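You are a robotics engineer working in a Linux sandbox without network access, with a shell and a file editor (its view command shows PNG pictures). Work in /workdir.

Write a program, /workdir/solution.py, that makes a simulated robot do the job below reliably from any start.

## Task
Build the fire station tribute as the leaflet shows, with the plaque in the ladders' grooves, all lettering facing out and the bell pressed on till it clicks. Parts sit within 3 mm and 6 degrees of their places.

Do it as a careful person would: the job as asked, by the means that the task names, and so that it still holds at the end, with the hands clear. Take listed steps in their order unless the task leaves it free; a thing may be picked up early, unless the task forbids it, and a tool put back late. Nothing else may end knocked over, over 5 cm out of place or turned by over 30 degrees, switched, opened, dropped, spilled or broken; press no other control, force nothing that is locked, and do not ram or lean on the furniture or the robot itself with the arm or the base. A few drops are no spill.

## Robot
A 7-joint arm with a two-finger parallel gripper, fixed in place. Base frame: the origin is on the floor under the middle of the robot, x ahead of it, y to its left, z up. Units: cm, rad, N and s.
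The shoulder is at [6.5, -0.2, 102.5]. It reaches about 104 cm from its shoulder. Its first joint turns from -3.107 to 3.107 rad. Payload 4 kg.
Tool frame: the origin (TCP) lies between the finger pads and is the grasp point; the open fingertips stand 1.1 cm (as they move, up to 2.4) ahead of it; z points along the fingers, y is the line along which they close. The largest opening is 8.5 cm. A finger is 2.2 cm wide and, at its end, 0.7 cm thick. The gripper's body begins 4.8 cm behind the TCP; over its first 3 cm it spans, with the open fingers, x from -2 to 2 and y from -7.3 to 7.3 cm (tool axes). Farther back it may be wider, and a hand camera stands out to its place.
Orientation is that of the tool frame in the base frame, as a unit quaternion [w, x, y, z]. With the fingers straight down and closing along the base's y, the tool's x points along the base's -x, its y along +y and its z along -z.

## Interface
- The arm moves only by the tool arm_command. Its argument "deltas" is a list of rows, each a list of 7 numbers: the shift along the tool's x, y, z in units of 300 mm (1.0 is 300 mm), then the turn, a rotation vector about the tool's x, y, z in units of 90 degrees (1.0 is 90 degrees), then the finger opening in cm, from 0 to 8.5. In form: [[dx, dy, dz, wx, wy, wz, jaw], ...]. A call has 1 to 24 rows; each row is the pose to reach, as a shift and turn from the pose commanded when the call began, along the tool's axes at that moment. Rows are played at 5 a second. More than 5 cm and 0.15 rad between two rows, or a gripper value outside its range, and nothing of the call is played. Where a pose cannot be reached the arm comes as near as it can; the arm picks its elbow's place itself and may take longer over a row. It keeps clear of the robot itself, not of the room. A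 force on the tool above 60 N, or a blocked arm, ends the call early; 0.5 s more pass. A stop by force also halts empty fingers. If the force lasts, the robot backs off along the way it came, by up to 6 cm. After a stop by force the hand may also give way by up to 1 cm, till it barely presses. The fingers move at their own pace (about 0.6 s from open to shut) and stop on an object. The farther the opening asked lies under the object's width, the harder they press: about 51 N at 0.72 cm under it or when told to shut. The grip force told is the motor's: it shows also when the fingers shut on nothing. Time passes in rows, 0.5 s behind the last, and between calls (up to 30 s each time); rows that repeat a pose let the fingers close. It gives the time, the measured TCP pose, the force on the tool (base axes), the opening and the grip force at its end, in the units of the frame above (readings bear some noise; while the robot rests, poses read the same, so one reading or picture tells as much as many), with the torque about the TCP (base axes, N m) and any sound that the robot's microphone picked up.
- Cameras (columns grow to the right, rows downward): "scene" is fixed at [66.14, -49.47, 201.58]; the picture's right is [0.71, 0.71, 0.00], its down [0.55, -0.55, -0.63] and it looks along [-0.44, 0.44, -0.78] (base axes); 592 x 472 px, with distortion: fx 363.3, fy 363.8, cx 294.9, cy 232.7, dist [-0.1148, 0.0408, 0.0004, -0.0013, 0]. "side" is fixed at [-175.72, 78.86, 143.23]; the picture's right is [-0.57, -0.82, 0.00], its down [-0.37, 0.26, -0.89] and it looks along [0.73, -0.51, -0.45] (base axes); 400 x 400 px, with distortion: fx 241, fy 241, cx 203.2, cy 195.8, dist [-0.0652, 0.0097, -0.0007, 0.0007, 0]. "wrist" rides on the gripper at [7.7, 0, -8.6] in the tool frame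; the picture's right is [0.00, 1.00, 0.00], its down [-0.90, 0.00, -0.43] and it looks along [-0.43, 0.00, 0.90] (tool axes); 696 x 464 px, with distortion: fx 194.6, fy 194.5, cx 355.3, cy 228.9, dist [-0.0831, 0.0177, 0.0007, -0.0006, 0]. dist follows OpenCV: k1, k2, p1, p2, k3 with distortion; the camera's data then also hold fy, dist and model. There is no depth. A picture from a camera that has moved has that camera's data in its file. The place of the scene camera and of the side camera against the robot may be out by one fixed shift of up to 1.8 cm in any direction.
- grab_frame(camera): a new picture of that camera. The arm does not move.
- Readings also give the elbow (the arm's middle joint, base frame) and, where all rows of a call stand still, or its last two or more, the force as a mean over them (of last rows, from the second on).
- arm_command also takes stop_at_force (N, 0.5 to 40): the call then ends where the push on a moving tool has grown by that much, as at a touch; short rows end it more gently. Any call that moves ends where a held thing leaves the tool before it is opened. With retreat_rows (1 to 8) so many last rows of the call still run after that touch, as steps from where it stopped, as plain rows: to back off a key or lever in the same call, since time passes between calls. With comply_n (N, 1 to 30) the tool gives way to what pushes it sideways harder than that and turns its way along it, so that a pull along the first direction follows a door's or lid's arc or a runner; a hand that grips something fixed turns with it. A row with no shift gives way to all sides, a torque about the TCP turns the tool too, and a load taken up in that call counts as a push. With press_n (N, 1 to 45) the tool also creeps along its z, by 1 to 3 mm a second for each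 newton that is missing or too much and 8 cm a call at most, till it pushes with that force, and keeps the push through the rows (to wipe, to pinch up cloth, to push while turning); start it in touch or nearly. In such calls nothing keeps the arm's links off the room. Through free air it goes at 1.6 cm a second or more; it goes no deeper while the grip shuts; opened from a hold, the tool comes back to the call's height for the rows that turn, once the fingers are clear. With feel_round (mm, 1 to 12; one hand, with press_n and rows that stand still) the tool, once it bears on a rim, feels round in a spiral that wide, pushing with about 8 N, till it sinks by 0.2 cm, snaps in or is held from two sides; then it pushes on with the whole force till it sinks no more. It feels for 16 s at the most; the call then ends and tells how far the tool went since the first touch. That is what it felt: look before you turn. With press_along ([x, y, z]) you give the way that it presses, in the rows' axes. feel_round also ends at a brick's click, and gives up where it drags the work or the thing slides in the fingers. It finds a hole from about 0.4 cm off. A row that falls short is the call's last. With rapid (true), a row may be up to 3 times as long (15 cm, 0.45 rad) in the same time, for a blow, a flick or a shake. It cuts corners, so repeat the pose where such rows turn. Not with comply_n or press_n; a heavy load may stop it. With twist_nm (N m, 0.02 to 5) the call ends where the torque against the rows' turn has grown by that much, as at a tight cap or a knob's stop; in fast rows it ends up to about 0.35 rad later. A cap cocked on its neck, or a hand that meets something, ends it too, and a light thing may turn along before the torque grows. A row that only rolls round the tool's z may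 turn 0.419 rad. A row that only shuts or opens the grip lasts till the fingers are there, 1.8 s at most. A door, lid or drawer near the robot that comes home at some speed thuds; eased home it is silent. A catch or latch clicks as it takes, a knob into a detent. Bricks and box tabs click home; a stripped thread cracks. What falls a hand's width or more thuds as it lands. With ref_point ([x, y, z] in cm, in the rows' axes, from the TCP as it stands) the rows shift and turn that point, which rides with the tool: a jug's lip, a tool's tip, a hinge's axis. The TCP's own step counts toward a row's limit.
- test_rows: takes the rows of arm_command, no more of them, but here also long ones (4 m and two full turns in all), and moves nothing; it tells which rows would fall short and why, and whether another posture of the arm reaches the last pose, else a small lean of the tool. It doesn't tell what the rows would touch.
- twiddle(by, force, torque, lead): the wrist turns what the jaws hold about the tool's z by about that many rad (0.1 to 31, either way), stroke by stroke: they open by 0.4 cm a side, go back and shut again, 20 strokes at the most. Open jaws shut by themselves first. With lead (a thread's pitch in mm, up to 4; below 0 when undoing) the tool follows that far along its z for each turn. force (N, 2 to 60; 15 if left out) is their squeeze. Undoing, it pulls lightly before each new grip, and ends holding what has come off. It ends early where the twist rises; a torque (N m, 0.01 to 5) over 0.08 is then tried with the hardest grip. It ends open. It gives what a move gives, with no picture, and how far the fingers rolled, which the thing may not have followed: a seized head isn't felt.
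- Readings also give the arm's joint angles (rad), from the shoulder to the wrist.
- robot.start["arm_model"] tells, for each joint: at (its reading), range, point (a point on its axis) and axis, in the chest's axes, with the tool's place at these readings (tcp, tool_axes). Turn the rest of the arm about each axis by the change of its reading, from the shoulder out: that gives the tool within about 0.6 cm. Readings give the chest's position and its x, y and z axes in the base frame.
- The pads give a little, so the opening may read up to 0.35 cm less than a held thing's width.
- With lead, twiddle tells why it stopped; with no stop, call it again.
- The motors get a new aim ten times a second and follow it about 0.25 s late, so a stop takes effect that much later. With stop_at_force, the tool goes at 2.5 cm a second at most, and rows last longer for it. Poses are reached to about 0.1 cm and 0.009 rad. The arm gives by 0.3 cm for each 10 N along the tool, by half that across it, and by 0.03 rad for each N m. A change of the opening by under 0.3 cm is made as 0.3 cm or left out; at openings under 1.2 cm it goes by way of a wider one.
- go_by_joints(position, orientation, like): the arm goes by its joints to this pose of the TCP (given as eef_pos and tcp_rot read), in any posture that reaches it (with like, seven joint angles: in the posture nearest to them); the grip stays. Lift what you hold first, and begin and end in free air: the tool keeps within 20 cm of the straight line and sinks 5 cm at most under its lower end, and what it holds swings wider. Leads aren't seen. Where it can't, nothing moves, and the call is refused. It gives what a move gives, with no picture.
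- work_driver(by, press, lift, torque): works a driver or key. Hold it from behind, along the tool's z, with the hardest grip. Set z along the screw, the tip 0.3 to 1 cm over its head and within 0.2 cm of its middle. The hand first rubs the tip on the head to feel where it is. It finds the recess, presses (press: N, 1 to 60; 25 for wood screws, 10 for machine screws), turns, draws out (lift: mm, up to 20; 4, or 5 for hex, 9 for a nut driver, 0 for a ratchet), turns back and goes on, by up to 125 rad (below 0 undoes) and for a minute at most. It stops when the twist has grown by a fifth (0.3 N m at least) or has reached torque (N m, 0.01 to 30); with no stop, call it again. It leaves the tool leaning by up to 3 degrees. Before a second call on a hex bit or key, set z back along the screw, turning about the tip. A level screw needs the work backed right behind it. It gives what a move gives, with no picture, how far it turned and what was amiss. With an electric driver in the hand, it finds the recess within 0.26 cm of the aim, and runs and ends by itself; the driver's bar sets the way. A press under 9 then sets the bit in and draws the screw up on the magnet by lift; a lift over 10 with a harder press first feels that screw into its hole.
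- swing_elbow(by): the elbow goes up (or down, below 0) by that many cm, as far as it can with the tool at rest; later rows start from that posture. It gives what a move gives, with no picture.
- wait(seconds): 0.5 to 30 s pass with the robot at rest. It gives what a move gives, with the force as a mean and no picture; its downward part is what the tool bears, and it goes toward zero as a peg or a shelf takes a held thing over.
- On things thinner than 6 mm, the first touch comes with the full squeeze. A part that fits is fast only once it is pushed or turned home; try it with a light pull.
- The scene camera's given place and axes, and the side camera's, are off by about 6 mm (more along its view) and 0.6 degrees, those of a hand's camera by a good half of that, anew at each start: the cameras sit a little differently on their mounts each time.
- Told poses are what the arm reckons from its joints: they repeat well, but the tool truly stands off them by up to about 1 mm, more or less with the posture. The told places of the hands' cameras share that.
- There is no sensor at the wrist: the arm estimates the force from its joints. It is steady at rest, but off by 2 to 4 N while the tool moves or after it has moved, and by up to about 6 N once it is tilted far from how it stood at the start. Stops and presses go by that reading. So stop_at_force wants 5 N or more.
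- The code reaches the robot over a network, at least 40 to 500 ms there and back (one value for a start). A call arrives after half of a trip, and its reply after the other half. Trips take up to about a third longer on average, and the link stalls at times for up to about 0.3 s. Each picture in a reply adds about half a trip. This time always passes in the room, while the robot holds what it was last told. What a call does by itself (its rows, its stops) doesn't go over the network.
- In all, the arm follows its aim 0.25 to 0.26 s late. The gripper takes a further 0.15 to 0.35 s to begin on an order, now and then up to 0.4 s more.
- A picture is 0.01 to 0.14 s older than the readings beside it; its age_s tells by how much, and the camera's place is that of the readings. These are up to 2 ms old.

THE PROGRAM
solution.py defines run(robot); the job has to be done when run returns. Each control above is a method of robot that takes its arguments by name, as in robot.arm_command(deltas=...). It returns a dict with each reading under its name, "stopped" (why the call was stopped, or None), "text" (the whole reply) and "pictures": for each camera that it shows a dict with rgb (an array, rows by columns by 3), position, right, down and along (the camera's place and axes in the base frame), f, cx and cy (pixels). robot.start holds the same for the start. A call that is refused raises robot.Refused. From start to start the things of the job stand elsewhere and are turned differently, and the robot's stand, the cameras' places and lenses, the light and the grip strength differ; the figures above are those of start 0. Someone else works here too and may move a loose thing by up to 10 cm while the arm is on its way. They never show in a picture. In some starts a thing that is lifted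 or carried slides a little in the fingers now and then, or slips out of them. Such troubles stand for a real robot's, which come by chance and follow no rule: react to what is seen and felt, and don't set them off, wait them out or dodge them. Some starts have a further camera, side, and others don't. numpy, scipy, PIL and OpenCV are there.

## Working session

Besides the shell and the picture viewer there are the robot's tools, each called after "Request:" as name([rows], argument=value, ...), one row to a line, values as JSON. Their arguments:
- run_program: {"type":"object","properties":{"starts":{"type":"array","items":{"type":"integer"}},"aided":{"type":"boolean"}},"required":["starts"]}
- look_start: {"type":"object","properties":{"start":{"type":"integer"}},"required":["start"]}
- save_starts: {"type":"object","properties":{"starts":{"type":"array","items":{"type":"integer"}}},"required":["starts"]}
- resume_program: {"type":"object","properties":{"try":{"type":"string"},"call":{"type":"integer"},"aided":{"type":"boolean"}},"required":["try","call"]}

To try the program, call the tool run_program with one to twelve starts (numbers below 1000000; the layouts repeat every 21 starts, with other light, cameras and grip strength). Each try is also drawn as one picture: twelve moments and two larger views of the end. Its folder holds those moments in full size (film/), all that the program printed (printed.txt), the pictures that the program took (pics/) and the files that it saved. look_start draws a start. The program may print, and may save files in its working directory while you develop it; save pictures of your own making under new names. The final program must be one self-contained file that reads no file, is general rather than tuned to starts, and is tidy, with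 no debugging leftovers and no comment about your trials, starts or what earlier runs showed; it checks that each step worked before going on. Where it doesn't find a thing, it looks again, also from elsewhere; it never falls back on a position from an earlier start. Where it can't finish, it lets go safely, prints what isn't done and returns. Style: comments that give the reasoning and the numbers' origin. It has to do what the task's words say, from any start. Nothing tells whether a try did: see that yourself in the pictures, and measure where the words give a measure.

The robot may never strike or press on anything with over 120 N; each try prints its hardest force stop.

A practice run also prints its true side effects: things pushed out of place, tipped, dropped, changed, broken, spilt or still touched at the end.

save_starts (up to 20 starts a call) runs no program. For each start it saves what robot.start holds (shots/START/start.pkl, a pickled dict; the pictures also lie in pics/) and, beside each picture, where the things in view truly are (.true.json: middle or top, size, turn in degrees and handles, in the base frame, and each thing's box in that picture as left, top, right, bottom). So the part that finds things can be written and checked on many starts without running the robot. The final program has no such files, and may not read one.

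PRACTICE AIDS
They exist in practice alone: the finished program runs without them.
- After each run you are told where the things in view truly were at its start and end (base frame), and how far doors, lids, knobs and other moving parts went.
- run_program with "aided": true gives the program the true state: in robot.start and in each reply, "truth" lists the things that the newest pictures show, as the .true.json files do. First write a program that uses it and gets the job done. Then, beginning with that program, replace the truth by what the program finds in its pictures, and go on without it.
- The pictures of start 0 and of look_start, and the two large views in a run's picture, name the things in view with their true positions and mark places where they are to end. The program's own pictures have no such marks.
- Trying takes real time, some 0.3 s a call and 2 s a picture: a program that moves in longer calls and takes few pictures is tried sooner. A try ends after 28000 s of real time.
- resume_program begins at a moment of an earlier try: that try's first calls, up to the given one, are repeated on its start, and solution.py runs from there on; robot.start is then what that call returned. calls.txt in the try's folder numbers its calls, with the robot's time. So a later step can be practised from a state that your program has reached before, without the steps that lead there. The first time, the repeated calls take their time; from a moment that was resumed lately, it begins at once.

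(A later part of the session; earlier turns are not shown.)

```bash
cd /workdir && cat src/e_arm.py src/f_base.py src/g_find.py
```

```text
# ---------------------------------------------------------------------------------------------
# The arm
# ---------------------------------------------------------------------------------------------

SHOULDER = np.array([6.0, 0.0, 102.5])
UPPER_ARM, FOREARM, HAND = 42.2, 31.5, 31.0     # from the joint places in the arm's model
HALF_STEP = np.array([0.07] * 3 + [0.33] * 3)    # poses are reached to 0.1 cm and 0.009 rad
DOWN = rot_x(180)                               # fingers down, camera on the +x side


def upright(x, y, z, yaw):
    return shift(x, y, z) @ rot_z(yaw) @ DOWN


def bearing(pose):
    """The direction in which the wrist lies from the shoulder."""
    return heading(apply(pose, [0, 0, -HAND]) - SHOULDER)


def unfold(pose):
    """A tool pose as (x, y, z, lean about x, lean about y, roll).

    The roll is counted from the arm's own direction, as the last joint counts it, so a straight
    line between two such rows never passes that joint's stop.
    """
    axis = np.cross(-UP, pose[:3, 2])
    lean = unit(axis) * np.degrees(np.arctan2(norm(axis), -pose[2, 2]))
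    roll = wrap(heading((spin(-lean) @ pose)[:3, 0]) - bearing(pose))
    return np.r_[pose[:3, 3], lean[:2], roll]


def fold(row):
    pose = shift(*row[:3]) @ spin([row[3], row[4], 0])
    return pose @ rot_z(row[5] + bearing(pose @ DOWN)) @ DOWN


def within_reach(pose, spare=1.0):
    """Whether the arm, with its elbow up, can take this pose with its joints off their stops.

    Plans keep something spare, so that the corrections made on the spot stay within reach.
    """
    wrist = apply(pose, [0, 0, -HAND]) - SHOULDER
    span = norm(wrist)
    if not 27 + spare < span < UPPER_ARM + FOREARM - 0.1 - 0.35 * spare:
        return False
    dip = np.arccos((span ** 2 + FOREARM ** 2 - UPPER_ARM ** 2) / (2 * span * FOREARM))
    along = wrist / span
    forearm = (np.cos(dip) * along - np.sin(dip) * unit(UP - along * along[2])) @ pose[:3, :3]
    # The sixth joint stops at 117 degrees and the seventh at 175.
    bend = np.degrees(np.arccos(forearm[2]))
    roll, last = unfold(pose)[5], heading(forearm)
    if bend > 115 - 3 * spare:
        return False
    # Pointing outwards, the hand bends through the forearm's line and the wrist needn't wind.
    outwards = abs(wrap(heading(pose[:3, 2]) - heading(wrist))) < 60 - 15 * min(spare, 1)
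    if outwards and abs(roll) < 90 - 15 * spare:
        return True
    return (bend > 15 + 5 * spare and abs(last - roll) < 110 - 10 * spare
            and max(abs(roll), abs(last)) < 170 - 8 * spare)


def drawn_in(pose):
    """The nearest pose within reach, found by moving in or out and by leaning less; or None."""
    row, inward = unfold(pose), unit(SHOULDER[:2] - pose[:2, 3])
    changes = sorted(product(np.arange(-12, 30, 0.75), (1, 0.7, 0.4, 0)),
                     key=lambda change: abs(change[0]) + 8 * (1 - change[1]))
    options = (fold(np.r_[row[:2] + pull * inward, row[2], share * row[3:5], row[5]])
               for pull, share in changes)
    return next(filter(within_reach, options), None)


def distance(a, b):
    """How far two poses are apart: (cm, degrees)."""
    step = pose_step(inv(a) @ b)
    return norm(step[:3]), norm(step[3:])


def between(a, b, stride=4.0, turn=7.0):
    """Poses from behind a up to b, with no step over the stride or the turn."""
    first, last = unfold(a), unfold(b)
    count = max(1, int(np.ceil(distance(a, b)[0] / stride)))
    while True:
        poses = [fold(first + (last - first) * k / count) for k in range(count + 1)]
        widest = max(distance(p, q)[1] for p, q in zip(poses, poses[1:]))
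        if widest <= turn:
            return poses[1:]
        count = max(count + 1, int(count * widest / turn))


class Dropped(Exception):
    """The part has left the fingers."""


class Arm:
    """The robot's calls, in absolute poses.  span is the opening on a held part, else None."""

    def __init__(self, robot):
        self.robot = robot
        self.jaw, self.span, self.clicks = OPEN, None, 0
        self.fix = np.eye(4)
        self.note(robot.start)
        self.aim = self.pose

    def note(self, reply):
        w, x, y, z = reply["tcp_rot"]
        self.pose = self.fix @ shift(*reply["eef_pos"]) @ spin(
            Rotation.from_quat([x, y, z, w]).as_rotvec(degrees=True))
        self.gap = reply["finger_gap"]
        self.force = np.array(reply["force"], float)
        self.joints = np.degrees(reply["joint angles"])
        self.stopped = reply.get("stopped")
        self.clicks += any(word in str(reply.get("heard")) for word in ("snap", "click"))

    def picture(self):
        """A hand picture.  Its camera pose is finer than the readings, which are tied to it."""
        view = View(self.robot.grab_frame(camera="wrist")["pictures"]["wrist"])
        change = view.tool @ inv(self.pose)
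        self.fix, self.pose, self.aim = change @ self.fix, view.tool, change @ self.aim
        view.gap = round(min(max(self.gap, 0), OPEN), 1)
        view.fingers = apply(view.tool, (pads(view.gap) + links(view.gap)).triangles)
        return view

    def play(self, poses, loaded=False, **options):
        """One call.  Rows count from the pose last commanded, which the robot doesn't tell."""
        back = inv(self.aim)
        rows = [[*(pose_step(back @ pose) / ([30] * 3 + [90] * 3)), self.jaw] for pose in poses]
        self.note(self.robot.arm_command(deltas=np.array(rows).tolist(), **options))
        self.aim = poses[-1]
        error = pose_step(inv(self.aim) @ self.pose)
        short = not loaded and (norm(error[:3]) > 1 or norm(error[3:]) > 4)
        if self.stopped or short or "press_n" in options:
            self.aim = self.pose
        elif not loaded:
            # A free tool ends within half a motor step of the command; any more is our error.
            self.aim = self.aim @ step_pose(error - np.clip(error, -HALF_STEP, HALF_STEP))
        if self.span is not None and (self.gap < max(0.5 * self.span, self.span - 0.7)
                                      or "left the tool" in str(self.stopped)):
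            self.span = None
            raise Dropped
        return not self.stopped and not short

    def move(self, *goals, stride=4.0, **options):
        """Goes through the poses; False if one is None, or the arm was stopped or fell short."""
        if any(goal is None for goal in goals):
            return False
        poses = []
        for goal in goals:
            # The arm follows a row late; a repeated row keeps it from cutting the corner.
            poses += between(poses[-1] if poses else self.aim, goal, stride) + [goal]
        calls = np.array_split(poses + [goals[-1]], 1 + len(poses) // 22)
        return all(self.play([*call, call[-1]], **options) for call in calls)

    def square_up(self, height):
        """Takes the plain posture, elbow up and wrist unwound, that within_reach is made for."""
        self.move(shift(z=max(0, height - self.aim[2, 3])) @ self.aim)
        facing = bearing(self.pose)
        for radius, turn, rise in product((45, 38, 52), (0, 25, -25), (0, 8)):
            spot = apply(rot_z(facing + turn), [radius, 0, 0]) + SHOULDER
            goal = upright(*spot[:2], height + rise, facing + turn)
            try:
                self.note(self.robot.go_by_joints(
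                    position=goal[:3, 3].tolist(),
                    orientation=np.roll(Rotation.from_matrix(goal[:3, :3]).as_quat(), 1).tolist(),
                    like=np.radians([facing + turn, 15, 0, 85, 0, 80, 0]).tolist()))
            except self.robot.Refused:
                continue
            self.aim = self.pose
            if np.abs(self.joints[[2, 4]]).max() < 45:
                return True
        return False

    def grip(self, jaw):
        self.jaw = float(np.clip(jaw, 0, OPEN))
        self.play([self.aim] * 3)


# ---------------------------------------------------------------------------------------------
# Finding the base, and calibrating the hand camera on it
# ---------------------------------------------------------------------------------------------

def spot_base(view):
    """A red hexagon on blue, ranged by its known size: (score, pose up to sixths of a turn)."""
    red, green, blue = cv2.GaussianBlur(view.rgb, (0, 0), 0.7).transpose(2, 0, 1)
    mask = (red > 1.7 * np.maximum(green, blue)) & (red > 40)
    best = 0.0, None
    for contour in cv2.findContours(mask.astype(np.uint8), cv2.RETR_EXTERNAL,
                                    cv2.CHAIN_APPROX_NONE)[0]:
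        rays = view.rays(contour[:, 0])
        if cv2.contourArea(contour) < 120 or rays[:, 2].max() > -0.1:
            continue
        outline = cv2.convexHull((rays[:, :2] / -rays[:, 2:]).astype(np.float32))
        sums = cv2.moments(outline)
        middle = np.array([sums["m10"], sums["m01"]]) / sums["m00"]
        # The hexagon covers 260 square cm, and its outline lies about 1 cm over the board.
        drop = np.sqrt(265 / sums["m00"])
        spokes = (rays[:, :2] / -rays[:, 2:] - middle) * drop
        sixth = (norm(spokes) ** 8 * np.exp(6j * np.arctan2(spokes[:, 1], spokes[:, 0]))).sum()
        pose = (shift(*view.eye + np.r_[middle * drop, -drop - 1])
                @ rot_z(np.degrees(np.angle(sixth)) / 6))
        ring = view.project(apply(pose, np.c_[polygon(13, 36), np.zeros(36)]))
        colours = view.sample(ring[None])[0]
        on_blue = np.mean((colours[:, 2] > 1.1 * colours[:, 0]) & view.inside(ring))
        score = on_blue * min(1, 11 / norm(spokes).max()) ** 3
        if norm(pose[:3, 3] - SHOULDER) < 100 and pose[2, 3] > 50 and score > best[0]:
            best = score, pose
    return best


def look_pose(point, height, roll=0, lean=0):
    """A tool pose at that height over the point, with the camera above the point."""
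    yaw = heading(point - SHOULDER) + roll
    return drawn_in(shift(*point) @ rot_z(yaw) @ shift(-6, 0, height) @ rot_y(lean) @ DOWN)


def find_base(arm, spots, level):
    """The base's rough pose, or None; the hand looks at the spots, and round them, from that level."""
    spots = spots + [apply(rot_z(bearing(arm.pose) + turn), [55, 0, level - 35])
                     for turn in (0, 35, -35, 70, -70)]
    for spot in spots:
        for _ in range(3):
            arm.move(look_pose(spot, max(level - spot[2], 24)))
            view = arm.picture()
            score, pose = spot_base(view)
            if score < 0.3:
                break
            spot = pose[:3, 3]
            pose, met = fit([view], BASE, pose, [1, 1, 2, 0, 0, 8], (8, 5, 3, 2, 1))
            # The outline repeats every 60 degrees; the pockets tell which side is the front.
            sides = sorted((fit([view], POCKETS, pose @ rot_z(turn), [0.1] * 3 + [0, 0, 0.5],
                                (1.5, 1), apply(pose, BASE.triangles))[1], turn)
                           for turn in range(0, 360, 60))
            if met > 0.3 and sides[-1][0] > 1.2 * sides[-2][0]:
                return pose @ rot_z(sides[-1][1])
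            spot = spot + np.random.default_rng(len(spots)).uniform(-4, 4, 3) * [1, 1, 0]
    return None


def calibration_views(arm, base):
    """Pictures of the base from all round: turning tells the camera's mounting from the base's
    place, and leaning and the fingers' outline tell its height."""
    views, outward = [], heading(base[:3, 3] - SHOULDER)
    for roll, lean, height, jaw in ((0, 0, 15, 8.5), (-140, 0, 9, 8.5), (-70, 20, 9, 3.0),
                                    (0, -25, 9, 3.0), (70, 20, 9, 0.0), (140, 0, 9, 8.5)):
        arm.jaw = jaw
        level = shift(*base[:3, 3] + height * UP) @ rot_z(outward + roll) @ shift(-1.5)
        options = [level @ rot_y(share * lean) @ DOWN for share in (1, 0.6, 0.3)]
        arm.move(next(filter(within_reach, options), drawn_in(level @ DOWN)))
        views.append(arm.picture())
    return views


def calibrate(views, base):
    """The camera's offset from its told pose, the base's pose, and the share of edges met."""
    def poses_of(x):
        offset = inv(step_pose(x[:6]))
        moves = [view.told @ offset @ inv(view.told) for view in views]
        return ([move @ base @ step_pose(x[6:]) for move in moves]
                + [move @ view.tool for move, view in zip(moves, views)])

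    sightings = ([(view, BASE + POCKETS) for view in views]
                 + [(view, pads(view.gap)) for view in views])
    # The description allows the camera about 4 mm and 0.4 degrees; the board lies level.
    x, met = adjust(sightings, poses_of, [0.4] * 6 + [1, 1, 2, 0.02, 0.02, 3],
                    (12, 8, 5, 3, 2, 1, 1))
    return step_pose(x[:6]), base @ step_pose(x[6:]), met


# ---------------------------------------------------------------------------------------------
# Finding parts.  Where all views agree that the board is covered, something stands; poses that
# fill that hull are guessed, and the pictures' edges decide between the guesses.
# ---------------------------------------------------------------------------------------------

CELL, PROBES = 0.2, 150
LAYERS = {"any": 1, "gold": 2, "red": 3, "black": 4, "white": 5, "not red": 6, "grey": 7}
ANY_SIDE = [rot_x(a) for a in (0, 90, 180, 270)] + [rot_y(90), rot_y(-90)]


def ramp(values, low, high):
    return np.clip((values - low) / (high - low), 0, 1)


def classify(view, board):
    """Layers of the picture: seen at all (not the hand), not bare ground, and each colour.

    Colours are log ratios against the board in the same picture, which cancels exposure and
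    colour cast.  On that scale the grey table is 0.3 warm, and a shadow up to 0.8 dark.
    """
    height, width = view.rgb.shape[:2]
    hand = np.zeros((height, width), np.uint8)
    for triangle in np.clip(view.project(view.fingers), -2000, 2000):
        cv2.fillConvexPoly(hand, np.round(triangle).astype(np.int32), 1)
    hand[int(0.8 * height):] = 1
    seen = cv2.dilate(hand, np.ones((5, 5), np.uint8)) == 0
    rays = view.rays(np.mgrid[:height, :width][::-1].reshape(2, -1).T) @ board[:3, :3]
    eye = apply(inv(board), view.eye)
    ground = (eye + rays * eye[2] / np.maximum(-rays[:, 2:], 1e-3)).reshape(height, width, 3)
    on_board = (np.abs(ground[..., :2]) < BOARD.corners.max(0)[:2] - 0.3).all(2)
    red, green, blue = np.log(cv2.GaussianBlur(view.rgb, (0, 0), 0.6) + 8).transpose(2, 0, 1)
    tones = np.array([red - blue, green - (red + blue) / 2, (red + green + blue) / 3])
    samples = tones[:, on_board & seen] if (on_board & seen).sum() > 500 else tones[:, seen]
    bare = samples[:, samples[0] < np.percentile(samples[0], 20) + 0.15]
    warm, green, light = tones - np.median(bare, 1)[:, None, None]
    vivid = ramp(warm, 0.35, 0.55)
    # Shade makes the board bluer, while a black part with a sheen is as dark but not so.
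    off_blue = ramp(warm + 0.2 * np.maximum(-light, 0), 0.11, 0.24)
    covered = np.maximum.reduce([np.where(on_board, off_blue, ramp(warm, 0.4, 0.6)),
                                 ramp(-light, 0.6, 1.0), ramp(light, 0.25, 0.45),
                                 ramp(view.rgb.min(2), 215, 240)])
    reddish = vivid * ramp(-green, 0.06, 0.2)
    layers = [np.ones_like(warm), covered, vivid * ramp(green, -0.06, 0.03), reddish,
              (1 - vivid) * ramp(-light, 0.4, 0.8),
              (1 - ramp(warm, 0.5, 0.7)) * ramp(light, -0.4, 0) * ramp(warm, 0.05, 0.2),
              covered * (1 - reddish), ramp(warm, 0.1, 0.25) * ramp(-warm, -0.9, -0.6)]
    return [(layer * seen).astype(np.float32) for layer in layers]


def votes(views, points, colours):
    """For a 2-D array of points, the share of views that show each colour there, and how many
    views see the point.  Near views count more."""
    total, count = 0, 0
    for view in views:
        pixels = view.project(points).astype(np.float32)
        shares = np.array([cv2.remap(view.layers[i], pixels, None, cv2.INTER_LINEAR)
                           for i in [0] + [LAYERS[colour] for colour in colours]])
        total, count = total + shares / norm(points - view.eye), count + shares[0]
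    return total[1:] / (total[0] + 1e-4), count


@lru_cache(None)
def probes(shape):
    """So many points on the shape, followed by some that lie about 5 mm outside it."""
    random = np.random.default_rng(0)
    cloud = random.uniform(shape.corners.min(0) - 0.7, shape.corners.max(0) + 0.7, (4000, 3))
    return np.r_[np.resize(random.permutation(shape.skin(0.3)), (PROBES, 3)),
                 cloud[np.abs(shape.outside(cloud) - 0.55) < 0.2][:120]]


class Ground:
    """A height map round a spot, in the board's frame, and the hull that views carve over it."""

    def __init__(self, views, board, things, spot, half, height):
        self.board, self.low = board, np.r_[np.asarray(spot) - half, -1.0]
        x, y, z = (np.arange(a, b, CELL) for a, b in zip(self.low, np.r_[np.add(spot, half), height]))
        self.floor = np.full((len(x), len(y)), BOARD.corners[:, 2].min(), np.float32)
        self.occupied = np.zeros(self.floor.shape, bool)
        for shape, pose in [(BOARD, board), *things]:
            for block in shape.blocks:
                block = apply(inv(board) @ pose, block)
                outline = cv2.convexHull(((block - self.low)[:, 1::-1] / CELL).astype(np.float32))
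                top = np.full_like(self.floor, -9)
                cv2.fillConvexPoly(top, np.round(outline).astype(np.int32), block[:, 2].max())
                self.occupied |= (top > self.floor) & (shape not in (BOARD, BASE))
                self.floor = np.maximum(self.floor, top)
        self.views, self.cells = views, np.stack(np.meshgrid(x, y, z, indexing="ij"), -1)
        self.hulls = {}

    def carve(self, cells, colour):
        points = apply(self.board, cells.reshape(len(cells), -1, 3))
        (covered, tinted), count = votes(self.views, points, ["any", colour])
        hull = covered ** 3 * ramp(tinted, 0.1, 0.6) * ramp(count, 1, 2)
        return hull.reshape(cells.shape[:-1])

    def footprints(self, on_board):
        """Unexplained patches on the board or else beside it, each as the (x, y) of its cells."""
        cells = self.cells[:, :, 0].copy()
        cells[..., 2] = np.maximum(self.floor, -0.5) + 0.35
        (covered, not_red), count = votes(self.views, apply(self.board, cells), ["any", "not red"])
        # The hull is a little wider than a known thing, so its surroundings are left out too.
        steps = cv2.morphologyEx(np.maximum(self.floor, 0), cv2.MORPH_GRADIENT, np.ones((5, 5)))
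        mask = ((np.where(self.floor < 0.3, covered, not_red) > 0.55) & (count > 1.5)
                & ((self.floor > -0.5) == on_board) & (steps < 0.3) & ~self.occupied)
        for operation in (cv2.MORPH_CLOSE, cv2.MORPH_OPEN):
            mask = cv2.morphologyEx(mask.astype(np.uint8), operation, np.ones((3, 3), np.uint8))
        count, labels = cv2.connectedComponents(mask)
        # What runs out of the map is the floor beyond the table, or the leaflet.
        border = np.r_[labels[0], labels[-1], labels[:, 0], labels[:, -1]]
        patches = [cells[labels == label][:, :2] for label in range(1, count) if label not in border]
        return [patch for patch in patches if len(patch) * CELL ** 2 > 1.5]

    def cell(self, points):
        index = np.clip((points - self.low) / CELL + 0.5, 0, np.array(self.cells.shape[:3]) - 1)
        return tuple(np.moveaxis(index.astype(int), -1, 0))

    def filled(self, part, points):
        """How well placed probes suit the hull: those on the part lie in it, the others don't."""
        if part.sign not in self.hulls:
            over_floor = self.cells[..., 2] > self.floor[..., None]
            self.hulls[part.sign] = self.carve(self.cells, part.sign) * over_floor
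        cell = self.cell(points)
        values, shown = self.hulls[part.sign][cell], points[..., 2] > self.floor[cell[:2]] - CELL
        return (values[..., :PROBES].sum(-1) / np.maximum(shown[..., :PROBES].sum(-1), 10)
                - 0.6 * values[..., PROBES:].mean(-1))

    def score(self, part, pose):
        return self.filled(part, apply(inv(self.board) @ pose, probes(part.shape)))

    def guesses(self, part, shape, spots, rests, lean, count):
        """The distinct poses that best fill the hull, as (score, pose): a random search.

        Each lies on one of its rests over one of the spots, leaning by that many degrees at most,
        and is let down till it touches the floor.
        """
        random = np.random.default_rng(0)
        middle = (shape.corners.min(0) + shape.corners.max(0)) / 2
        points = (probes(shape) - middle).astype(np.float32)

        def rate(rows):
            turn = (Rotation.from_rotvec(np.radians(rows[:, 2:5] * [1, 1, 0]))
                    * Rotation.from_rotvec(np.radians(rows[:, 2:5] * [0, 0, 1]))).as_matrix()
            poses = np.tile(np.eye(4, dtype=np.float32), (len(rows), 1, 1))
            poses[:, :3, :3] = turn @ np.array(rests)[rows[:, 5].astype(int), :3, :3]
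            poses[:, :2, 3] = rows[:, :2]
            placed = points @ poses[:, :3, :3].transpose(0, 2, 1) + poses[:, None, :3, 3]
            on_part = placed[:, :PROBES]
            poses[:, 2, 3] = (self.floor[self.cell(on_part)[:2]] - on_part[..., 2]).max(1)
            placed[..., 2] += poses[:, 2, 3:]
            return self.filled(part, placed), self.board @ poses @ shift(*-middle)

        size = int(1500 * len(rests) * (1 + lean / 10))
        rows = np.c_[random.choice(spots, size), random.uniform(-lean, lean, (size, 2)),
                     random.uniform(0, 360, size), random.integers(len(rests), size=size)]
        for spread in (1, 0.5, 0):
            score, poses = map(np.concatenate, zip(*map(rate, np.array_split(rows, 6))))
            kept = []
            for i in np.argsort(-score)[:40 * count]:
                if len(kept) < count and all(part.apart(poses[i], poses[k]) > 1 for k in kept):
                    kept.append(i)
            if spread:
                noise = random.normal(size=(100, 1, 6)) * [0.3, 0.3, lean / 6, lean / 6, 8, 0]
                rows = np.r_[rows[kept], (rows[kept] + spread * noise).reshape(-1, 6)]
        return [(score[i], poses[i]) for i in kept]


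def tint(views, points, colour, blockers):
    """The share of the points that show the colour, and in how many views' worth they were seen."""
    total = np.zeros(2)
    for view in views:
        shown = points[~hidden(view.eye, points, blockers)]
        if len(shown):
            shares, seen = votes([view], shown[None], [colour])
            total += (shares[0] * seen).sum(), seen.sum()
    return total[0] / (total[1] + 1e-6), total[1] / len(points)


def caps_aligned(views, pose, blockers):
    """The hydrant's pose, turned to where its silver caps are: its edges hardly tell that."""
    blockers = np.r_[blockers, apply(pose, BARREL.triangles)]
    return max((pose @ rot_z(turn) for turn in range(-60, 60, 3)),
               key=lambda option: tint(views, apply(option, CAPS), "grey", blockers)[0])


def lettering(views, part, pose, blockers):
    """The part's -y face, flattened and evened out, from the view that shows it best; or None."""
    x, z = np.meshgrid(np.linspace(-0.42, 0.42, 48), np.linspace(0.26, 0.74, 24))
    points = apply(pose, np.stack([x, np.full_like(x, -0.5), z], -1) * part.size)
    best, face = 0.2, None
    for view in views:
        pixels = view.project(points)
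        shown = view.sample(pixels, view.layers[0]) > 0.5
        shown &= ~hidden(view.eye, points.reshape(-1, 3), blockers).reshape(x.shape)
        worth = unit(points[12, 24] - view.eye) @ pose[:3, 1] * shown.mean() ** 2
        if worth > best:
            grey = np.log(np.maximum(view.sample(pixels).mean(2), 0) + 20)
            grey[~shown] = np.median(grey[shown])
            best, face = worth, cv2.GaussianBlur(grey, (0, 0), 0.8) - cv2.blur(grey, (13, 1))
    return face


def slid(view, part, pose):
    """The pose of a part that stands between the open fingers, anywhere along their pads."""
    along = unit(np.cross(view.tool[:3, 1], UP))
    # Edges that run across the pads are few, but they alone show such a shift, so they count again.
    shape = part.shape
    crossing = np.abs(unit(shape.edges[:, 1] - shape.edges[:, 0]) @ pose[:3, :3].T @ along) < 0.7
    crossing &= np.abs(shape.edges[:, 1, 2] - shape.edges[:, 0, 2]) < 0.1
    across, results = Shape(shape.faces, shape.edges[crossing], shape.crease[crossing]), []
    for way in np.linspace(-1.5, 1.5, 13):
        option, met = fit([view], shape, shift(*way * along) @ pose, [0.12, 0.12, 0, 0, 0, 3], (2, 1, 1))
        results.append((met + fit([view], across, option, [0] * 6, (1,))[1] - 0.06 * abs(way), option))
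    return max(results, key=lambda result: result[0])[1]


def best_views(views, point, count):
    """The nearest views that show the point."""
    shown = [view for view in views if votes([view], point[None, None], [])[1][0, 0] > 0.5]
    return sorted(shown, key=lambda view: norm(view.eye - point))[:count]
```

```bash
cd /workdir && cat src/h_bench.py
```

```text
# ---------------------------------------------------------------------------------------------
# The bench: where everything is
# ---------------------------------------------------------------------------------------------

LEVEL = [0.3, 0.3, 0, 0, 0, 8]                  # how a fit may move a part that lies flat
ANYHOW = [0.3, 0.3, 0.2, 6, 6, 8]               # and one that may lean
SLOTTED = [0.15, 0.15, 0.1, 4, 4, 4]            # and one that leans on its foot in a slot
SLAB_TURNS = [SAME, rot_x(180), rot_y(180), rot_z(180)]
SURE = 0.38                                     # right shapes meet 0.45 to 0.8 of their edges


class Bench:
    """What is known of the base, the stands and the parts."""

    def __init__(self, base):
        self.base, self.board = base, base @ shift(0, -4)
        self.parts = kit()
        # The leaflet's left end, right end and foot; till it is measured, all behind the board.
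        self.leaflet = -50, 50, 17.5

    def things(self, *but):
        """Everything on the board but those parts, as (shape, pose)."""
        return ([(BASE, self.base)]
                + [(p.stand, p.stand_pose) for p in self.parts if p.stand_pose is not None]
                + [(p.shape, p.pose) for p in self.parts if p.pose is not None and p not in but])

    def missing(self):
        return [part for part in self.parts if part.pose is None]

    def blockers(self, *but):
        return np.concatenate([apply(pose, shape.triangles) for shape, pose in self.things(*but)])

    def clearance(self, points, slack, *but):
        """How near the points come to anything but those parts."""
        (x, y, z), (left, right, foot) = apply(inv(self.board), points).T, self.leaflet
        # The table lies the board's thickness down, and the leaflet leans back by 36 degrees.
        gaps = np.minimum(z + 0.9, np.maximum.reduce(
            [0.81 * (foot - y) + 0.58 * (z + 0.6), left - x, x - right]))
        # The board's height is known best, and a touch does it no harm, so it gets less margin.
        for shape, pose in [(BOARD, shift(z=-0.06) @ self.board), *self.things(*but)]:
            local = apply(inv(pose), points)
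            near = ((local > shape.corners.min(0) - 2) & (local < shape.corners.max(0) + 2)).all(1)
            if near.any():
                gaps[near] = np.minimum(gaps[near], shape.outside(local[near]))
        return (gaps - slack).min()

    def measure_leaflet(self, views):
        """The paper is the one wide patch on the table behind the board."""
        x, y = np.meshgrid(np.arange(-50, 50, 0.5), np.arange(17.5, 26, 0.25))
        table = apply(self.board, np.stack([x, y, np.full_like(x, -0.9)], -1))
        paper = (votes(views, table, ["any"])[0][0] > 0.6).astype(np.uint8)
        paper = cv2.morphologyEx(paper, cv2.MORPH_OPEN, np.ones((5, 17), np.uint8)) > 0
        if paper.any(0).sum() * 0.5 > 25:
            # Shade may hide an end, so the sheet is given an A3 page's 42 cm from either.
            left, right = x[paper].min(), x[paper].max()
            self.leaflet = min(left, right - 42) - 1, max(right, left + 42) + 1, y[paper].min() - 1

    def home(self, part):
        return self.base @ part.home

    def seats(self, part):
        """The slots that the part goes into, as (pose, depth), its own place first."""
        seats = [(self.home(part), part.depth)]
        if part.stand is not None:
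            seats += [(p.stand_pose, p.stand.corners[:, 2].max()) for p in self.parts
                      if p.stand is part.stand and p.stand_pose is not None]
        return seats

    def seat_of(self, part, pose):
        """The slot that the part stands in when so posed, whichever way round or up, or None."""
        ends = apply(pose, [[0, 0, 0], [0, 0, part.size[2]]])
        return next((seat for seat in self.seats(part) if abs(pose[2, 2]) > 0.95
                     and norm(ends - seat[0][:3, 3]).min() < 0.5), None)

    def in_place(self, part):
        """The task allows 3 mm and 6 degrees; a third of that is left for the camera's error."""
        if part.pose is None:
            return False
        home = self.home(part)
        pose = min((part.pose @ twin for twin in part.twins), key=lambda p: distance(p, home)[1])
        turned = np.degrees(np.arccos(min(1, pose[2, 2])))
        if part.shape is not BELL:
            turned = distance(pose, home)[1]
        return norm(apply(pose, part.middle) - apply(home, part.middle)) < 0.22 and turned < 4

    def doubt(self):
        """Has every placed part looked at again, but for those that another locks in."""
        for part in [part for part in self.parts if not part.locked]:
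            part.confirmed = False

    def flattened(self, part, pose):
        """The pose set flat on the surface or seat that it nearly lies on, or None."""
        up = pose[2, :3]
        axis = np.eye(3)[np.abs(up).argmax()] * np.sign(up[np.abs(up).argmax()])
        pose = pose @ part.turned(spin(np.degrees(np.cross(axis, up))))
        lowest = apply(inv(self.base) @ pose, part.shape.corners)[:, 2].min()
        floors = np.array([0, -0.9, 1.2, TIER, part.home[2, 3]])
        drop = floors[np.abs(floors - lowest).argmin()] - lowest
        return shift(z=drop) @ pose if abs(drop) < 0.25 and axis @ up > 0.995 else None

    def refit(self, part, views, pose, blockers, slotted=False):
        """The pose refined: flat, unless a leaning pose meets clearly more of its edges."""
        pivot = shift(*apply(pose, [0, 0, 0] if slotted else part.middle))
        free, met = fit(views, part.shape, pose, SLOTTED if slotted else ANYHOW, (3, 2, 1.5, 1),
                        blockers, pivot)
        flats = [flat for flat in (self.flattened(part, free), self.flattened(part, pose))
                 if flat is not None]
        for flat in flats:
            level, level_met = fit(views, part.shape, flat, LEVEL, (2, 1, 1), blockers, pivot)
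            if level_met > met - 0.1:
                return level, level_met
        return free, met

    def move_base(self, pose):
        """Notes the base's new place on the board; what is on the base has gone along."""
        pose = shift(z=self.board[2, 3] - pose[2, 3]) @ pose
        for part in self.parts:
            if part.pose is not None and self.on_base(part.centre):
                part.pose = pose @ inv(self.base) @ part.pose
        self.base = pose

    def on_base(self, point):
        return norm((point - self.base[:3, 3])[:2]) < 8.7

    def anchor(self, views):
        """Follows the base, which is loose; False if no view shows it about where it was.

        Told poses are only good to 1 mm, so each view is then shifted till it agrees.
        """
        blockers = self.blockers()
        fits = [(view, *fit([view], BASE + POCKETS, self.base, [0.2, 0.2, 0.03, 0, 0, 0.5],
                            (5, 3, 2, 1, 1), blockers)) for view in views]
        trace("anchor", None, met=np.array([f[2] for f in fits]), d=np.array([pose_step(inv(self.base) @ f[1])[[0, 1, 2, 5]] for f in fits]).ravel())
        fits = [(view, pose) for view, pose, met in fits if met > SURE - 0.05]
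        if fits:
            self.move_base(fits[-1][1])
        for view, pose in fits:
            view.camera = self.base @ inv(pose) @ view.camera
        return bool(fits)

    def ground(self, views, patch, *but):
        """The ground round a patch, as the nearest views show it."""
        middle = patch.mean(0)
        near = best_views(views, apply(self.board, [*middle, 1]), 5)
        half = np.abs(patch - middle).max(0) + 3
        return Ground(near, self.board, self.things(*but), middle, half, 15) if near else None

    def surroundings(self, part, pose, radius):
        """A round patch about the place of the part in this pose."""
        rings = [polygon(r, 24) for r in np.linspace(0, radius, 8)]
        return apply(inv(self.board) @ pose, part.middle)[:2] + np.concatenate(rings)

    def shade(self, part, views, pose):
        """The share of the part, so posed, that shows its colour."""
        return tint(views, apply(pose, part.core), part.colour, self.blockers(part))[0]

    def refined(self, part, views, pose):
        """The best fit about a rough pose: (pose, edges met)."""
        blockers, options, seat = self.blockers(part), [pose], self.seat_of(part, pose)
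        if seat is None:
            patch = self.surroundings(part, pose, 2)
            ground = self.ground(views, patch, part)
            if ground:
                guesses = ground.guesses(part, part.shape, patch, [inv(self.board) @ pose], 0, 5)
                options += [guess for _, guess in guesses if part.apart(guess, pose) > 0.7]
        elif part.stand is not None:
            plumb = min((seat[0] @ part.turned(turn) for turn in SLAB_TURNS),
                        key=lambda option: distance(option, pose)[1])
            # A slot's play lets a tall part lean by up to 5 degrees and a plate by 12, and stay so.
            most = 12 if part.shape is PLATE else 5
            options += [shift(*seat[0][:3, 3]) @ spin(lean * seat[0][:3, 0])
                        @ shift(*-seat[0][:3, 3]) @ plumb for lean in (-most, 0, most)]
        if part.shape is LADDER:
            alike = SLAB_TURNS if abs(pose[2, 2]) < 0.8 else turns(180)
            options = [option @ part.turned(turn) for option, turn in product(options, alike)]
        pose, met = max((self.refit(part, views, option, blockers, seat is not None)
                         for option in options), key=lambda result: result[1])
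        if part.shape is HYDRANT:
            pose, met = self.refit(part, views, caps_aligned(views, pose, blockers), blockers)
        if part.shape is PLAQUE and seat is not None and seat[1] == part.depth:
            # The grooves leave it no play, and so few edges show that a free fit may go astray.
            held, held_met = fit(views, PLAQUE, plumb, [0.03] * 3 + [0.2] * 3, (1.5, 1), blockers)
            if held_met > met - 0.08:
                pose, met = held, held_met
        if part.shape is BELL and pose[2, 2] < 0.9:
            pose = pose @ rot_z(heading(pose[2, :2]))       # its first grip is to lie level
        return pose, met

    def examine(self, part, views):
        """Refines the part's pose from close views; False if they don't show it there."""
        pose, met = self.refined(part, views, part.pose)
        # Black hides the edges between a part's own faces, so the right colour counts as well.
        shade = self.shade(part, views, pose)
        trace("examine", part, met=met, shade=shade)
        if met + 0.2 * (shade - 0.5) < SURE:
            return False
        part.pose = self.right_way_round(part, pose, views) if part.lettered else pose
        return True

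    def match(self, part, ground, patch, any_side):
        """The part's best fit on the patch: (hull score, edges met, pose)."""
        racked = part.stand is not None and part.stand_pose is None
        shape = part.shape + part.stand if racked else part.shape
        guesses = ground.guesses(part, shape, patch, [SAME], 0, 6)
        if any_side and not racked:
            guesses += (ground.guesses(part, shape, patch, ANY_SIDE, 0, 8)
                        + ground.guesses(part, shape, patch, ANY_SIDE, 45, 16))
        blockers, views, results = self.blockers(part), ground.views[:4], [(0, 0, None)]
        for score, pose in guesses:
            if score > max(0.2, max(score for score, _ in guesses) - 0.2):
                pose, met = (self.refit(part, views, pose, blockers) if any_side and not racked
                             else fit(views, shape, pose, LEVEL, (3, 2, 1), blockers))
                results.append((score, met, pose))
        return max(results, key=lambda result: result[1] + 0.2 * result[0])

    def unexplained(self, views, on_board=True):
        """Patches that nothing known accounts for, on the board or within 9 cm of its ends."""
        return Ground(views, self.board, self.things(), (0, 0), (47, 20), 0).footprints(on_board)

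    def candidates(self, views, patches, any_side):
        """Where missing parts may be, on the patches or in free slots: (part, ground, its fit)."""
        missing = self.missing()
        for patch in patches if missing else []:
            ground, fits = self.ground(views, patch), {}
            for part in missing if ground else []:
                if part.shape not in fits:
                    fits[part.shape] = self.match(part, ground, patch, any_side)
                yield part, ground, fits[part.shape]
        for part in missing if any_side else []:
            for seat, _ in self.seats(part):
                taken = any(norm(pose[:3, 3] - seat[:3, 3]) < 1
                            for shape, pose in self.things() if shape is part.shape)
                ground = not taken and self.ground(views, self.surroundings(part, seat, 3))
                if ground:
                    pose, met = self.refined(part, ground.views[:4], seat)
                    yield part, ground, (ground.score(part, pose), met, pose)

    def identify(self, views, patches, any_side):
        """Gives missing parts their best matches, the surest first; tells whether it found any."""
        missing, matches = self.missing(), []
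        for part, ground, (score, met, pose) in self.candidates(views, patches, any_side):
            if met > 0.3:
                # Right matches come to over 0.75, given a start for the ladder's open shape.
                shade = self.shade(part, ground.views, pose)
                merit = met + 0.4 * score + 0.2 * shade + 0.12 * (part.shape is LADDER)
                merit -= 0.06 * sum(norm(apply(pose, part.middle) - old) < 3 for old in part.absent)
                trace("match", part, pose=pose, score=score, met=met, shade=shade, merit=merit, up=pose[2, :3])
                if merit > 0.66:
                    matches.append((merit, part, pose))
        for _, part, pose in sorted(matches, key=lambda match: -match[0]):
            taken = any(other.shape.outside(apply(inv(other.pose) @ pose, part.core)).min() < 0
                        for other in missing if other.pose is not None)
            if part.pose is None and not taken:
                part.pose, part.fallen = pose, any_side
                if part.stand is not None and part.stand_pose is None:
                    part.stand_pose = pose
        return any(part.pose is not None for part in missing)

    def forget_moved(self, views):
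        """Gives up the parts in whose place the views show bare ground, and none of their edges."""
        for part in self.parts:
            if part.pose is not None and not part.locked:
                blockers = self.blockers(part)
                shade, seen = tint(views, apply(part.pose, part.core), part.sign, blockers)
                if seen > 0.6 and shade < 0.35:
                    near, tight = best_views(views, part.centre, 3), [0.05] * 3 + [1] * 3
                    if fit(near, part.shape, part.pose, tight, (1.5, 1), blockers)[1] < SURE:
                        trace("moved", part, shade=shade, seen=seen)
                        part.lose()

    def right_way_round(self, part, pose, views):
        """Of a plate's four like poses, the one that has the lettering where it is seen."""
        poses = [pose @ part.turned(turn) for turn in turns(180)]
        faces = [lettering(views, part, option, self.blockers(part)) for option in poses]
        # A blank face's contrast is about 0.025 and a lettered one's over 0.06.
        front, back = (0.04 if face is None else face.std() for face in faces)
        side = int(back > 1.2 * front)
        pose, face = poses[side], faces[side]
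        trace("letters", part, front=front * 100, back=back * 100)
        if face is not None and part.face is None:
            part.face = face
        elif part.fallen:
            # It was first seen upright in its stand; only a fall can have turned it on its head.
            poses = pose, pose @ part.turned(rot_y(180))
            if face is not None:
                likeness = [cv2.matchTemplate(option, part.face[3:-3, 3:-3], cv2.TM_CCOEFF_NORMED)
                            for option in (face, face[::-1, ::-1].copy())]
                trace("upright", part, upright=likeness[0].max(), inverted=likeness[1].max())
                pose, part.fallen = poses[int(likeness[1].max() > likeness[0].max())], False
            elif part.last is not None:
                # Lying on its face, it has most likely turned the shorter way.
                pose = min(poses, key=lambda option: distance(option, part.last)[1])
        return pose
```

```bash
cd /workdir && cat src/i_plan.py
```

```text
# ---------------------------------------------------------------------------------------------
# Planning: how to hold a part, where to set it down on the way, and how to get there
# ---------------------------------------------------------------------------------------------

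# With its camera on the low side the hand can lean by 30 degrees only, so standing a fallen part
# up takes another 60 to the other side.
MOST_LEAN = 64
CARRY = 6.3                                     # clears the tallest loose part, wherever it is


class Hold:
    """One way to hold a part; frame is the tool's pose in the part's frame.

    Without a grip, the pads meet the part wherever it is widest, and it may turn between them.
    A flush hold takes a thin part that lies flat, with no more than the pads' lowest corners.
    """

    def __init__(self, part, frame, width, cost, grip=None, flush=False):
        self.part, self.frame, self.width, self.cost = part, frame, width, cost
        self.grip, self.flush = grip, flush
        self.closed = round(width + 0.1, 1)
        # Open pads clear a face by 4.5 mm, and the bell's lip by 3.
        self.opening = round(max(self.closed, 2.6 * (part.shape is BELL)) + 0.8, 1)

    @cached_property
    def back(self):
        """How far back along the tool the open fingers are clear of the part."""
        return tip_ahead(self.opening) - apply(inv(self.frame), self.part.corners)[:, 2].min() + 0.9

    @cached_property
    def sound(self):
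        """Whether the pads bear on enough of the patch, and the hand touches nothing else."""
        if self.grip and not self.flush:
            x, _, z = apply(inv(self.frame), self.grip.patch).T
            borne = np.mean((np.abs(x) < 1.1) & (np.abs(z - tip_ahead(self.closed) + 1.9) < 1.9))
            if borne < min(0.3 / self.grip.area, 0.5):
                return False
        points, slack = hand_points(self.closed)
        return (self.part.shape.outside(apply(self.frame, points)) - slack / 2).min() > 0

    def centred(self, pose):
        """The part's pose in the tool once the pads have centred and squared it."""
        if self.grip is None:
            return pose
        faces = pose @ self.grip.frame
        spot = apply(faces, apply(inv(faces), [0, 0, tip_ahead(self.closed) - 0.4]) * [1, 0, 1])
        turn = np.degrees(np.cross(faces[:3, 1], [0, np.sign(faces[1, 1]), 0]))
        if self.part.shape in (HYDRANT, BELL):
            turn[2] = 0                         # a round part isn't turned by the pads
        return shift(spot[0], 0, spot[2]) @ spin(turn) @ shift(*-spot) @ pose


@lru_cache(None)
def holds(part):
    """The ways to hold the part, cheapest first: straight from above, deep, by the first grip."""
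    found = []
    for grip, lean, flip in product(part.grips, (-8, 8, *range(-180, 180, 15)), (0, 180)):
        turn, tip = rot_y(lean) @ DOWN @ rot_z(flip), tip_ahead(grip.width)
        sideways, _, ahead = (grip.frame @ turn)[1, :3].round(3)
        for rank, aim in enumerate(grip.aims):
            cost = grip.cost + 0.035 * min(abs(lean), 90) + 0.1 * rank
            found += [Hold(part, aim @ turn @ shift(z=past - tip), grip.width,
                           cost - (0.3 if past > 0 else 1.5) * past, grip)
                      for past in np.arange(grip.deepest, -0.9, -0.25)]
            if part.size[1] < 0.6 and abs(ahead) > 0.45 and abs(aim[1, 3]) < 0.01:
                # The pads' lowest corners stop 0.7 mm short of the face on which the part lies.
                corner = shift(y=np.sign(ahead) * (part.size[1] / 2 - 0.07)) @ aim @ turn
                found.append(Hold(part, corner @ shift(-1.1 * np.sign(sideways * ahead), 0, -tip),
                                  grip.width, cost - 0.2, grip, flush=True))
    return sorted(found, key=lambda hold: hold.cost)


def pinches(part):
    """Holds from above for the part just as it lies, by any two opposite spots; the best first."""
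    skin, found = apply(part.pose, part.shape.skin(0.15)), []
    for yaw, lean in product(range(0, 180, 10), (0, -10, 10, -22, 22)):
        tool = shift(*part.centre) @ rot_z(yaw) @ rot_y(lean) @ DOWN
        local = apply(inv(tool), skin)
        for x in np.arange(local[:, 0].min(), local[:, 0].max() + 0.3, 0.6):
            strip = local[np.abs(local[:, 0] - x) < 1.1]
            for depth in np.arange(0.3, 3, 0.15):
                tip = strip[:, 2].min() + depth
                # What only the pads' rims would meet doesn't count as held.
                inside = strip[strip[:, 2] < tip]
                borne = inside[(inside[:, 2] < tip - 0.15) & (np.abs(inside[:, 0] - x) < 0.9)]
                low, high = inside[:, 1].min(), inside[:, 1].max()
                left, right = borne[borne[:, 1] < low + 0.08], borne[borne[:, 1] > high - 0.08]
                if not (len(left) and len(right) and 0.3 < high - low < OPEN - 1):
                    continue
                # The line between the two spots must lie well inside the pads' cone of friction.
                skew = norm((left.mean(0) - right.mean(0))[[0, 2]]) / (high - low)
                if skew < 0.45:
                    frame = tool @ shift(x, (low + high) / 2, tip - tip_ahead(high - low))
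                    cost = (3 * skew + 0.02 * abs(lean) + 0.15 * abs(x) - 0.8 * min(depth, 1)
                            + 2 / np.sqrt(min(len(left), len(right))))
                    found += [Hold(part, inv(part.pose) @ frame @ flip, high - low, cost)
                              for flip in turns(180)]
    return sorted(found, key=lambda hold: hold.cost)


class Station:
    """A pose in which the part can be let go, and how deep it sits there.

    A part that is let go aslant goes on to another station by itself.
    """

    def __init__(self, pose, depth=0.0, stand=None, final=False, toll=0.0, then=None, shunned=()):
        self.pose, self.depth, self.stand, self.final = pose, depth, stand, final
        self.toll, self.then, self.shunned = toll, then or self, shunned
        self.tried = {}

    def room(self, bench, hold):
        """How far the hand stays from everything else when it holds the part here, or -1."""
        tool = self.pose @ hold.frame
        if -tool[2, 2] < np.cos(np.radians(MOST_LEAN)):
            return -1
        before, above = tool @ shift(z=-hold.back), shift(z=self.depth + 0.9) @ tool
        if not (hold.sound and all(map(within_reach, (tool, before, above)))):
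            return -1
        least = np.inf
        for pose, gap in ((tool, hold.closed), (tool, hold.opening), (before, hold.opening)):
            points, slack = hand_points(gap)
            least = min(least, bench.clearance(apply(pose, points), slack, hold.part))
            if least < 0.12:
                return -1
        return least

    def cost(self, bench, hold):
        """What the hold costs here: tight places, a lean, a wound wrist and past failures count."""
        if hold not in self.tried:
            room, tool = self.room(bench, hold), self.pose @ hold.frame
            self.tried[hold] = np.inf if room < 0 else (
                0.3 * max(0, 0.4 - room) + 1 + tool[2, 2] + 0.1 * (unfold(tool)[5] / 150) ** 2
                + 0.2 * (not within_reach(tool, 3))
                + 0.6 * sum(np.less(distance(tool, old), (1.2, 12)).all() for old in self.shunned))
        return self.tried[hold]


def best_hold(bench, options, start, end, limit=np.inf):
    """The cheapest of the holds that serves at both stations, if under the limit: (cost, hold)."""
    best = limit, None
    for hold in options:
        # A seat is tight, so the hold counts double there.
        own = hold.cost * (2 if end.final else 1) + end.toll
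        if own >= best[0]:
            break
        if own + start.cost(bench, hold) < best[0]:
            cost = own + start.cost(bench, hold) + end.cost(bench, hold)
            best = min(best, (cost, hold), key=lambda entry: entry[0])
    return best


def free_spot(bench, part, near):
    """A roomy place for the part on the board, at an easy distance from the robot."""
    spots = apply(bench.board, [(x, y, 0) for x in range(-31, 32, 2) for y in range(-11, 8, 2)])
    others = np.concatenate([apply(pose, shape.skin(1.0)) for shape, pose in bench.things(part)])
    room = norm(spots[:, None, :2] - others[:, :2]).min(1)
    worth = (np.minimum(room, 8) - 0.08 * np.abs(norm(spots[:, :2] - SHOULDER[:2]) - 52)
             - 0.02 * norm(spots - near))
    return spots[worth.argmax()]


def resting(part, turned, spot):
    """The pose in which the part, turned so, touches the board with its middle over the spot."""
    pose = shift(*-apply(turned, part.middle)) @ turned
    return shift(*spot - UP * apply(pose, part.shape.corners)[:, 2].min()) @ pose


def on_board(part, rest, spot, step=90):
    """The poses in which the part touches the board at the spot, turned so but for its heading."""
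    level = rot_z(heading(spot - SHOULDER) - heading(rest[:3, int(abs(rest[2, 0]) > 0.7)]))
    return [resting(part, turn @ level @ rest, spot) for turn in turns(step)]


def aslant(part, rest, other, angle, spot):
    """Stations from which the part falls on to the rest: it leans by the angle towards another."""
    tilt = spin(angle * unit(np.cross(other[2, :3], rest[2, :3])))
    return [Station(pose, toll=0.5, then=Station(resting(part, pose @ inv(tilt), spot)))
            for pose in on_board(part, rest @ tilt, spot)]


def stopovers(bench, part):
    """Where the part may be set down on the way: its slots, and the board, any way round."""
    seats, spot = bench.seats(part), free_spot(bench, part, part.centre)
    stations = [Station(seats[0][0] @ rot_z(180), part.depth)] if part.shape is LADDER else []
    for pose, depth in seats[1:]:
        if bench.clearance(apply(pose, part.core[part.core[:, 2] > depth + 0.3]), 0, part) > 0.1:
            stations += [Station(pose @ turn, depth, part.stand) for turn in turns(180)]
    # What came to lie some other way, such as a round part on its side, will lie so again.
    other_way = all(rest[2, :3] @ part.pose[2, :3] < 0.9 for rest in part.rests)
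    for rest in part.rests + [part.pose] * other_way:
        # A part that needs a stand topples at a touch on the bare board.
        toll = 1.5 * (part.stand is not None and abs(rest[2, 2]) > 0.5)
        stations += [Station(pose, toll=toll) for pose in on_board(part, rest, spot)]
        if part.slant and abs(rest[2, 2]) < 0.6:
            stations += aslant(part, SAME, rest, part.slant, spot)
            if part.pose[2, 2] < -0.6:
                stations += aslant(part, rest, part.pose, 30, spot)
    return stations


def first_leg(bench, part, start):
    """The first leg of the cheapest way to the part's place: (hold, station), or None.

    Setting the part down costs 2.5, as much as a hold that leans by 35 degrees at the seat.
    """
    twins = part.twins if len(part.twins) < 4 else turns(90)
    goals = [Station(bench.home(part) @ twin, part.depth, final=True) for twin in twins]
    # A part that lies askew is known less well, so it is first set down and looked at again.
    askew = not start.depth and np.abs(part.pose[2, :3]).max() < 0.99
    least, best, layer, stations = np.inf, None, [(0.0, start, None)], None
    for leg in range(4):
        for (spent, here, first), goal in product(layer, goals if leg or not askew else []):
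            cost, hold = best_hold(bench, holds(part), here, goal, least - spent)
            if hold:
                least, best = spent + cost, first or (hold, goal)
        layer = [entry for entry in layer if entry[0] + 2.5 < least]
        if not layer or leg == 3:
            break
        stations, reached = stations or stopovers(bench, part), []
        for there in stations:
            way = least, None, None
            for spent, here, first in layer:
                cost, hold = best_hold(bench, holds(part), here, there, way[0] - spent - 2.5)
                if hold:
                    way = spent + cost + 2.5, there.then, first or (hold, there)
            reached.append(way)
        layer = sorted((way for way in reached if way[1]), key=lambda way: way[0])
    return best


def plan(bench, part):
    """The next pick: (hold, from, to), or None.

    A part that no proper hold fits where it lies, or that they keep failing on, is pinched and
    fetched into the open, if possible on to one of its rests.
    """
    seat = bench.seat_of(part, part.pose)
    start = Station(part.pose, seat[1] if seat else 0.0, shunned=part.shunned)
    leg = first_leg(bench, part, start)
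    if leg is None or (len(part.shunned) % 4 == 3 and not seat):
        usable = (hold for hold in pinches(part) if start.cost(bench, hold) < np.inf)
        options, least = list(islice(usable, 80)), np.inf
        as_it_lies = on_board(part, part.pose, free_spot(bench, part, part.centre))
        for there in [*stopovers(bench, part), *(Station(pose, toll=1) for pose in as_it_lies)]:
            cost, hold = best_hold(bench, options, start, there, least)
            if hold and not there.depth:
                least, leg = cost, (hold, there)
    return leg and (leg[0], start, leg[1])


def route(bench, start, goal, hand, held=None):
    """Corners of a free way for the tool: up, across and down, as low as is safe; or None.

    hand is what hand_points gives; held is a part and its pose in the tool frame.
    """
    points, slack = hand
    if held:
        carried = apply(held[1], held[0].shape.skin(0.4))
        points, slack = np.r_[points, carried], np.r_[slack, np.zeros(len(carried))]

    def room(pose):
        return bench.clearance(apply(pose, points), slack, *held[:1] if held else ())

    def free(a, b, least):
        return all(within_reach(pose, 0) and room(pose) > least for pose in between(a, b, 1.5))

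    def raised(pose, level):
        lowest = apply(pose, points)[:, 2].min() - bench.base[2, 3]
        return pose if lowest > level else drawn_in(shift(z=level - lowest) @ pose)

    leaving, arriving = (min(room(pose), 0.7) - 0.1 for pose in (start, goal))
    if distance(start, goal)[0] < 3 and free(start, goal, min(leaving, arriving)):
        return [goal]
    for level in np.arange(CARRY, 26, 1.5):
        up, over = raised(start, level), raised(goal, level)
        if up is None or over is None or not (free(start, up, leaving) and free(goal, over, arriving)):
            continue
        halfway = fold((unfold(up) + unfold(over)) / 2)
        for corners in ([up, over], [up, drawn_in(halfway), over]):
            if all(corner is not None for corner in corners) and all(
                    free(a, b, min(0.9, room(up) - 0.1, room(over) - 0.1) if level > 22 else 0.9)
                    for a, b in zip(corners, corners[1:])):
                return corners + [goal]
    return None
```

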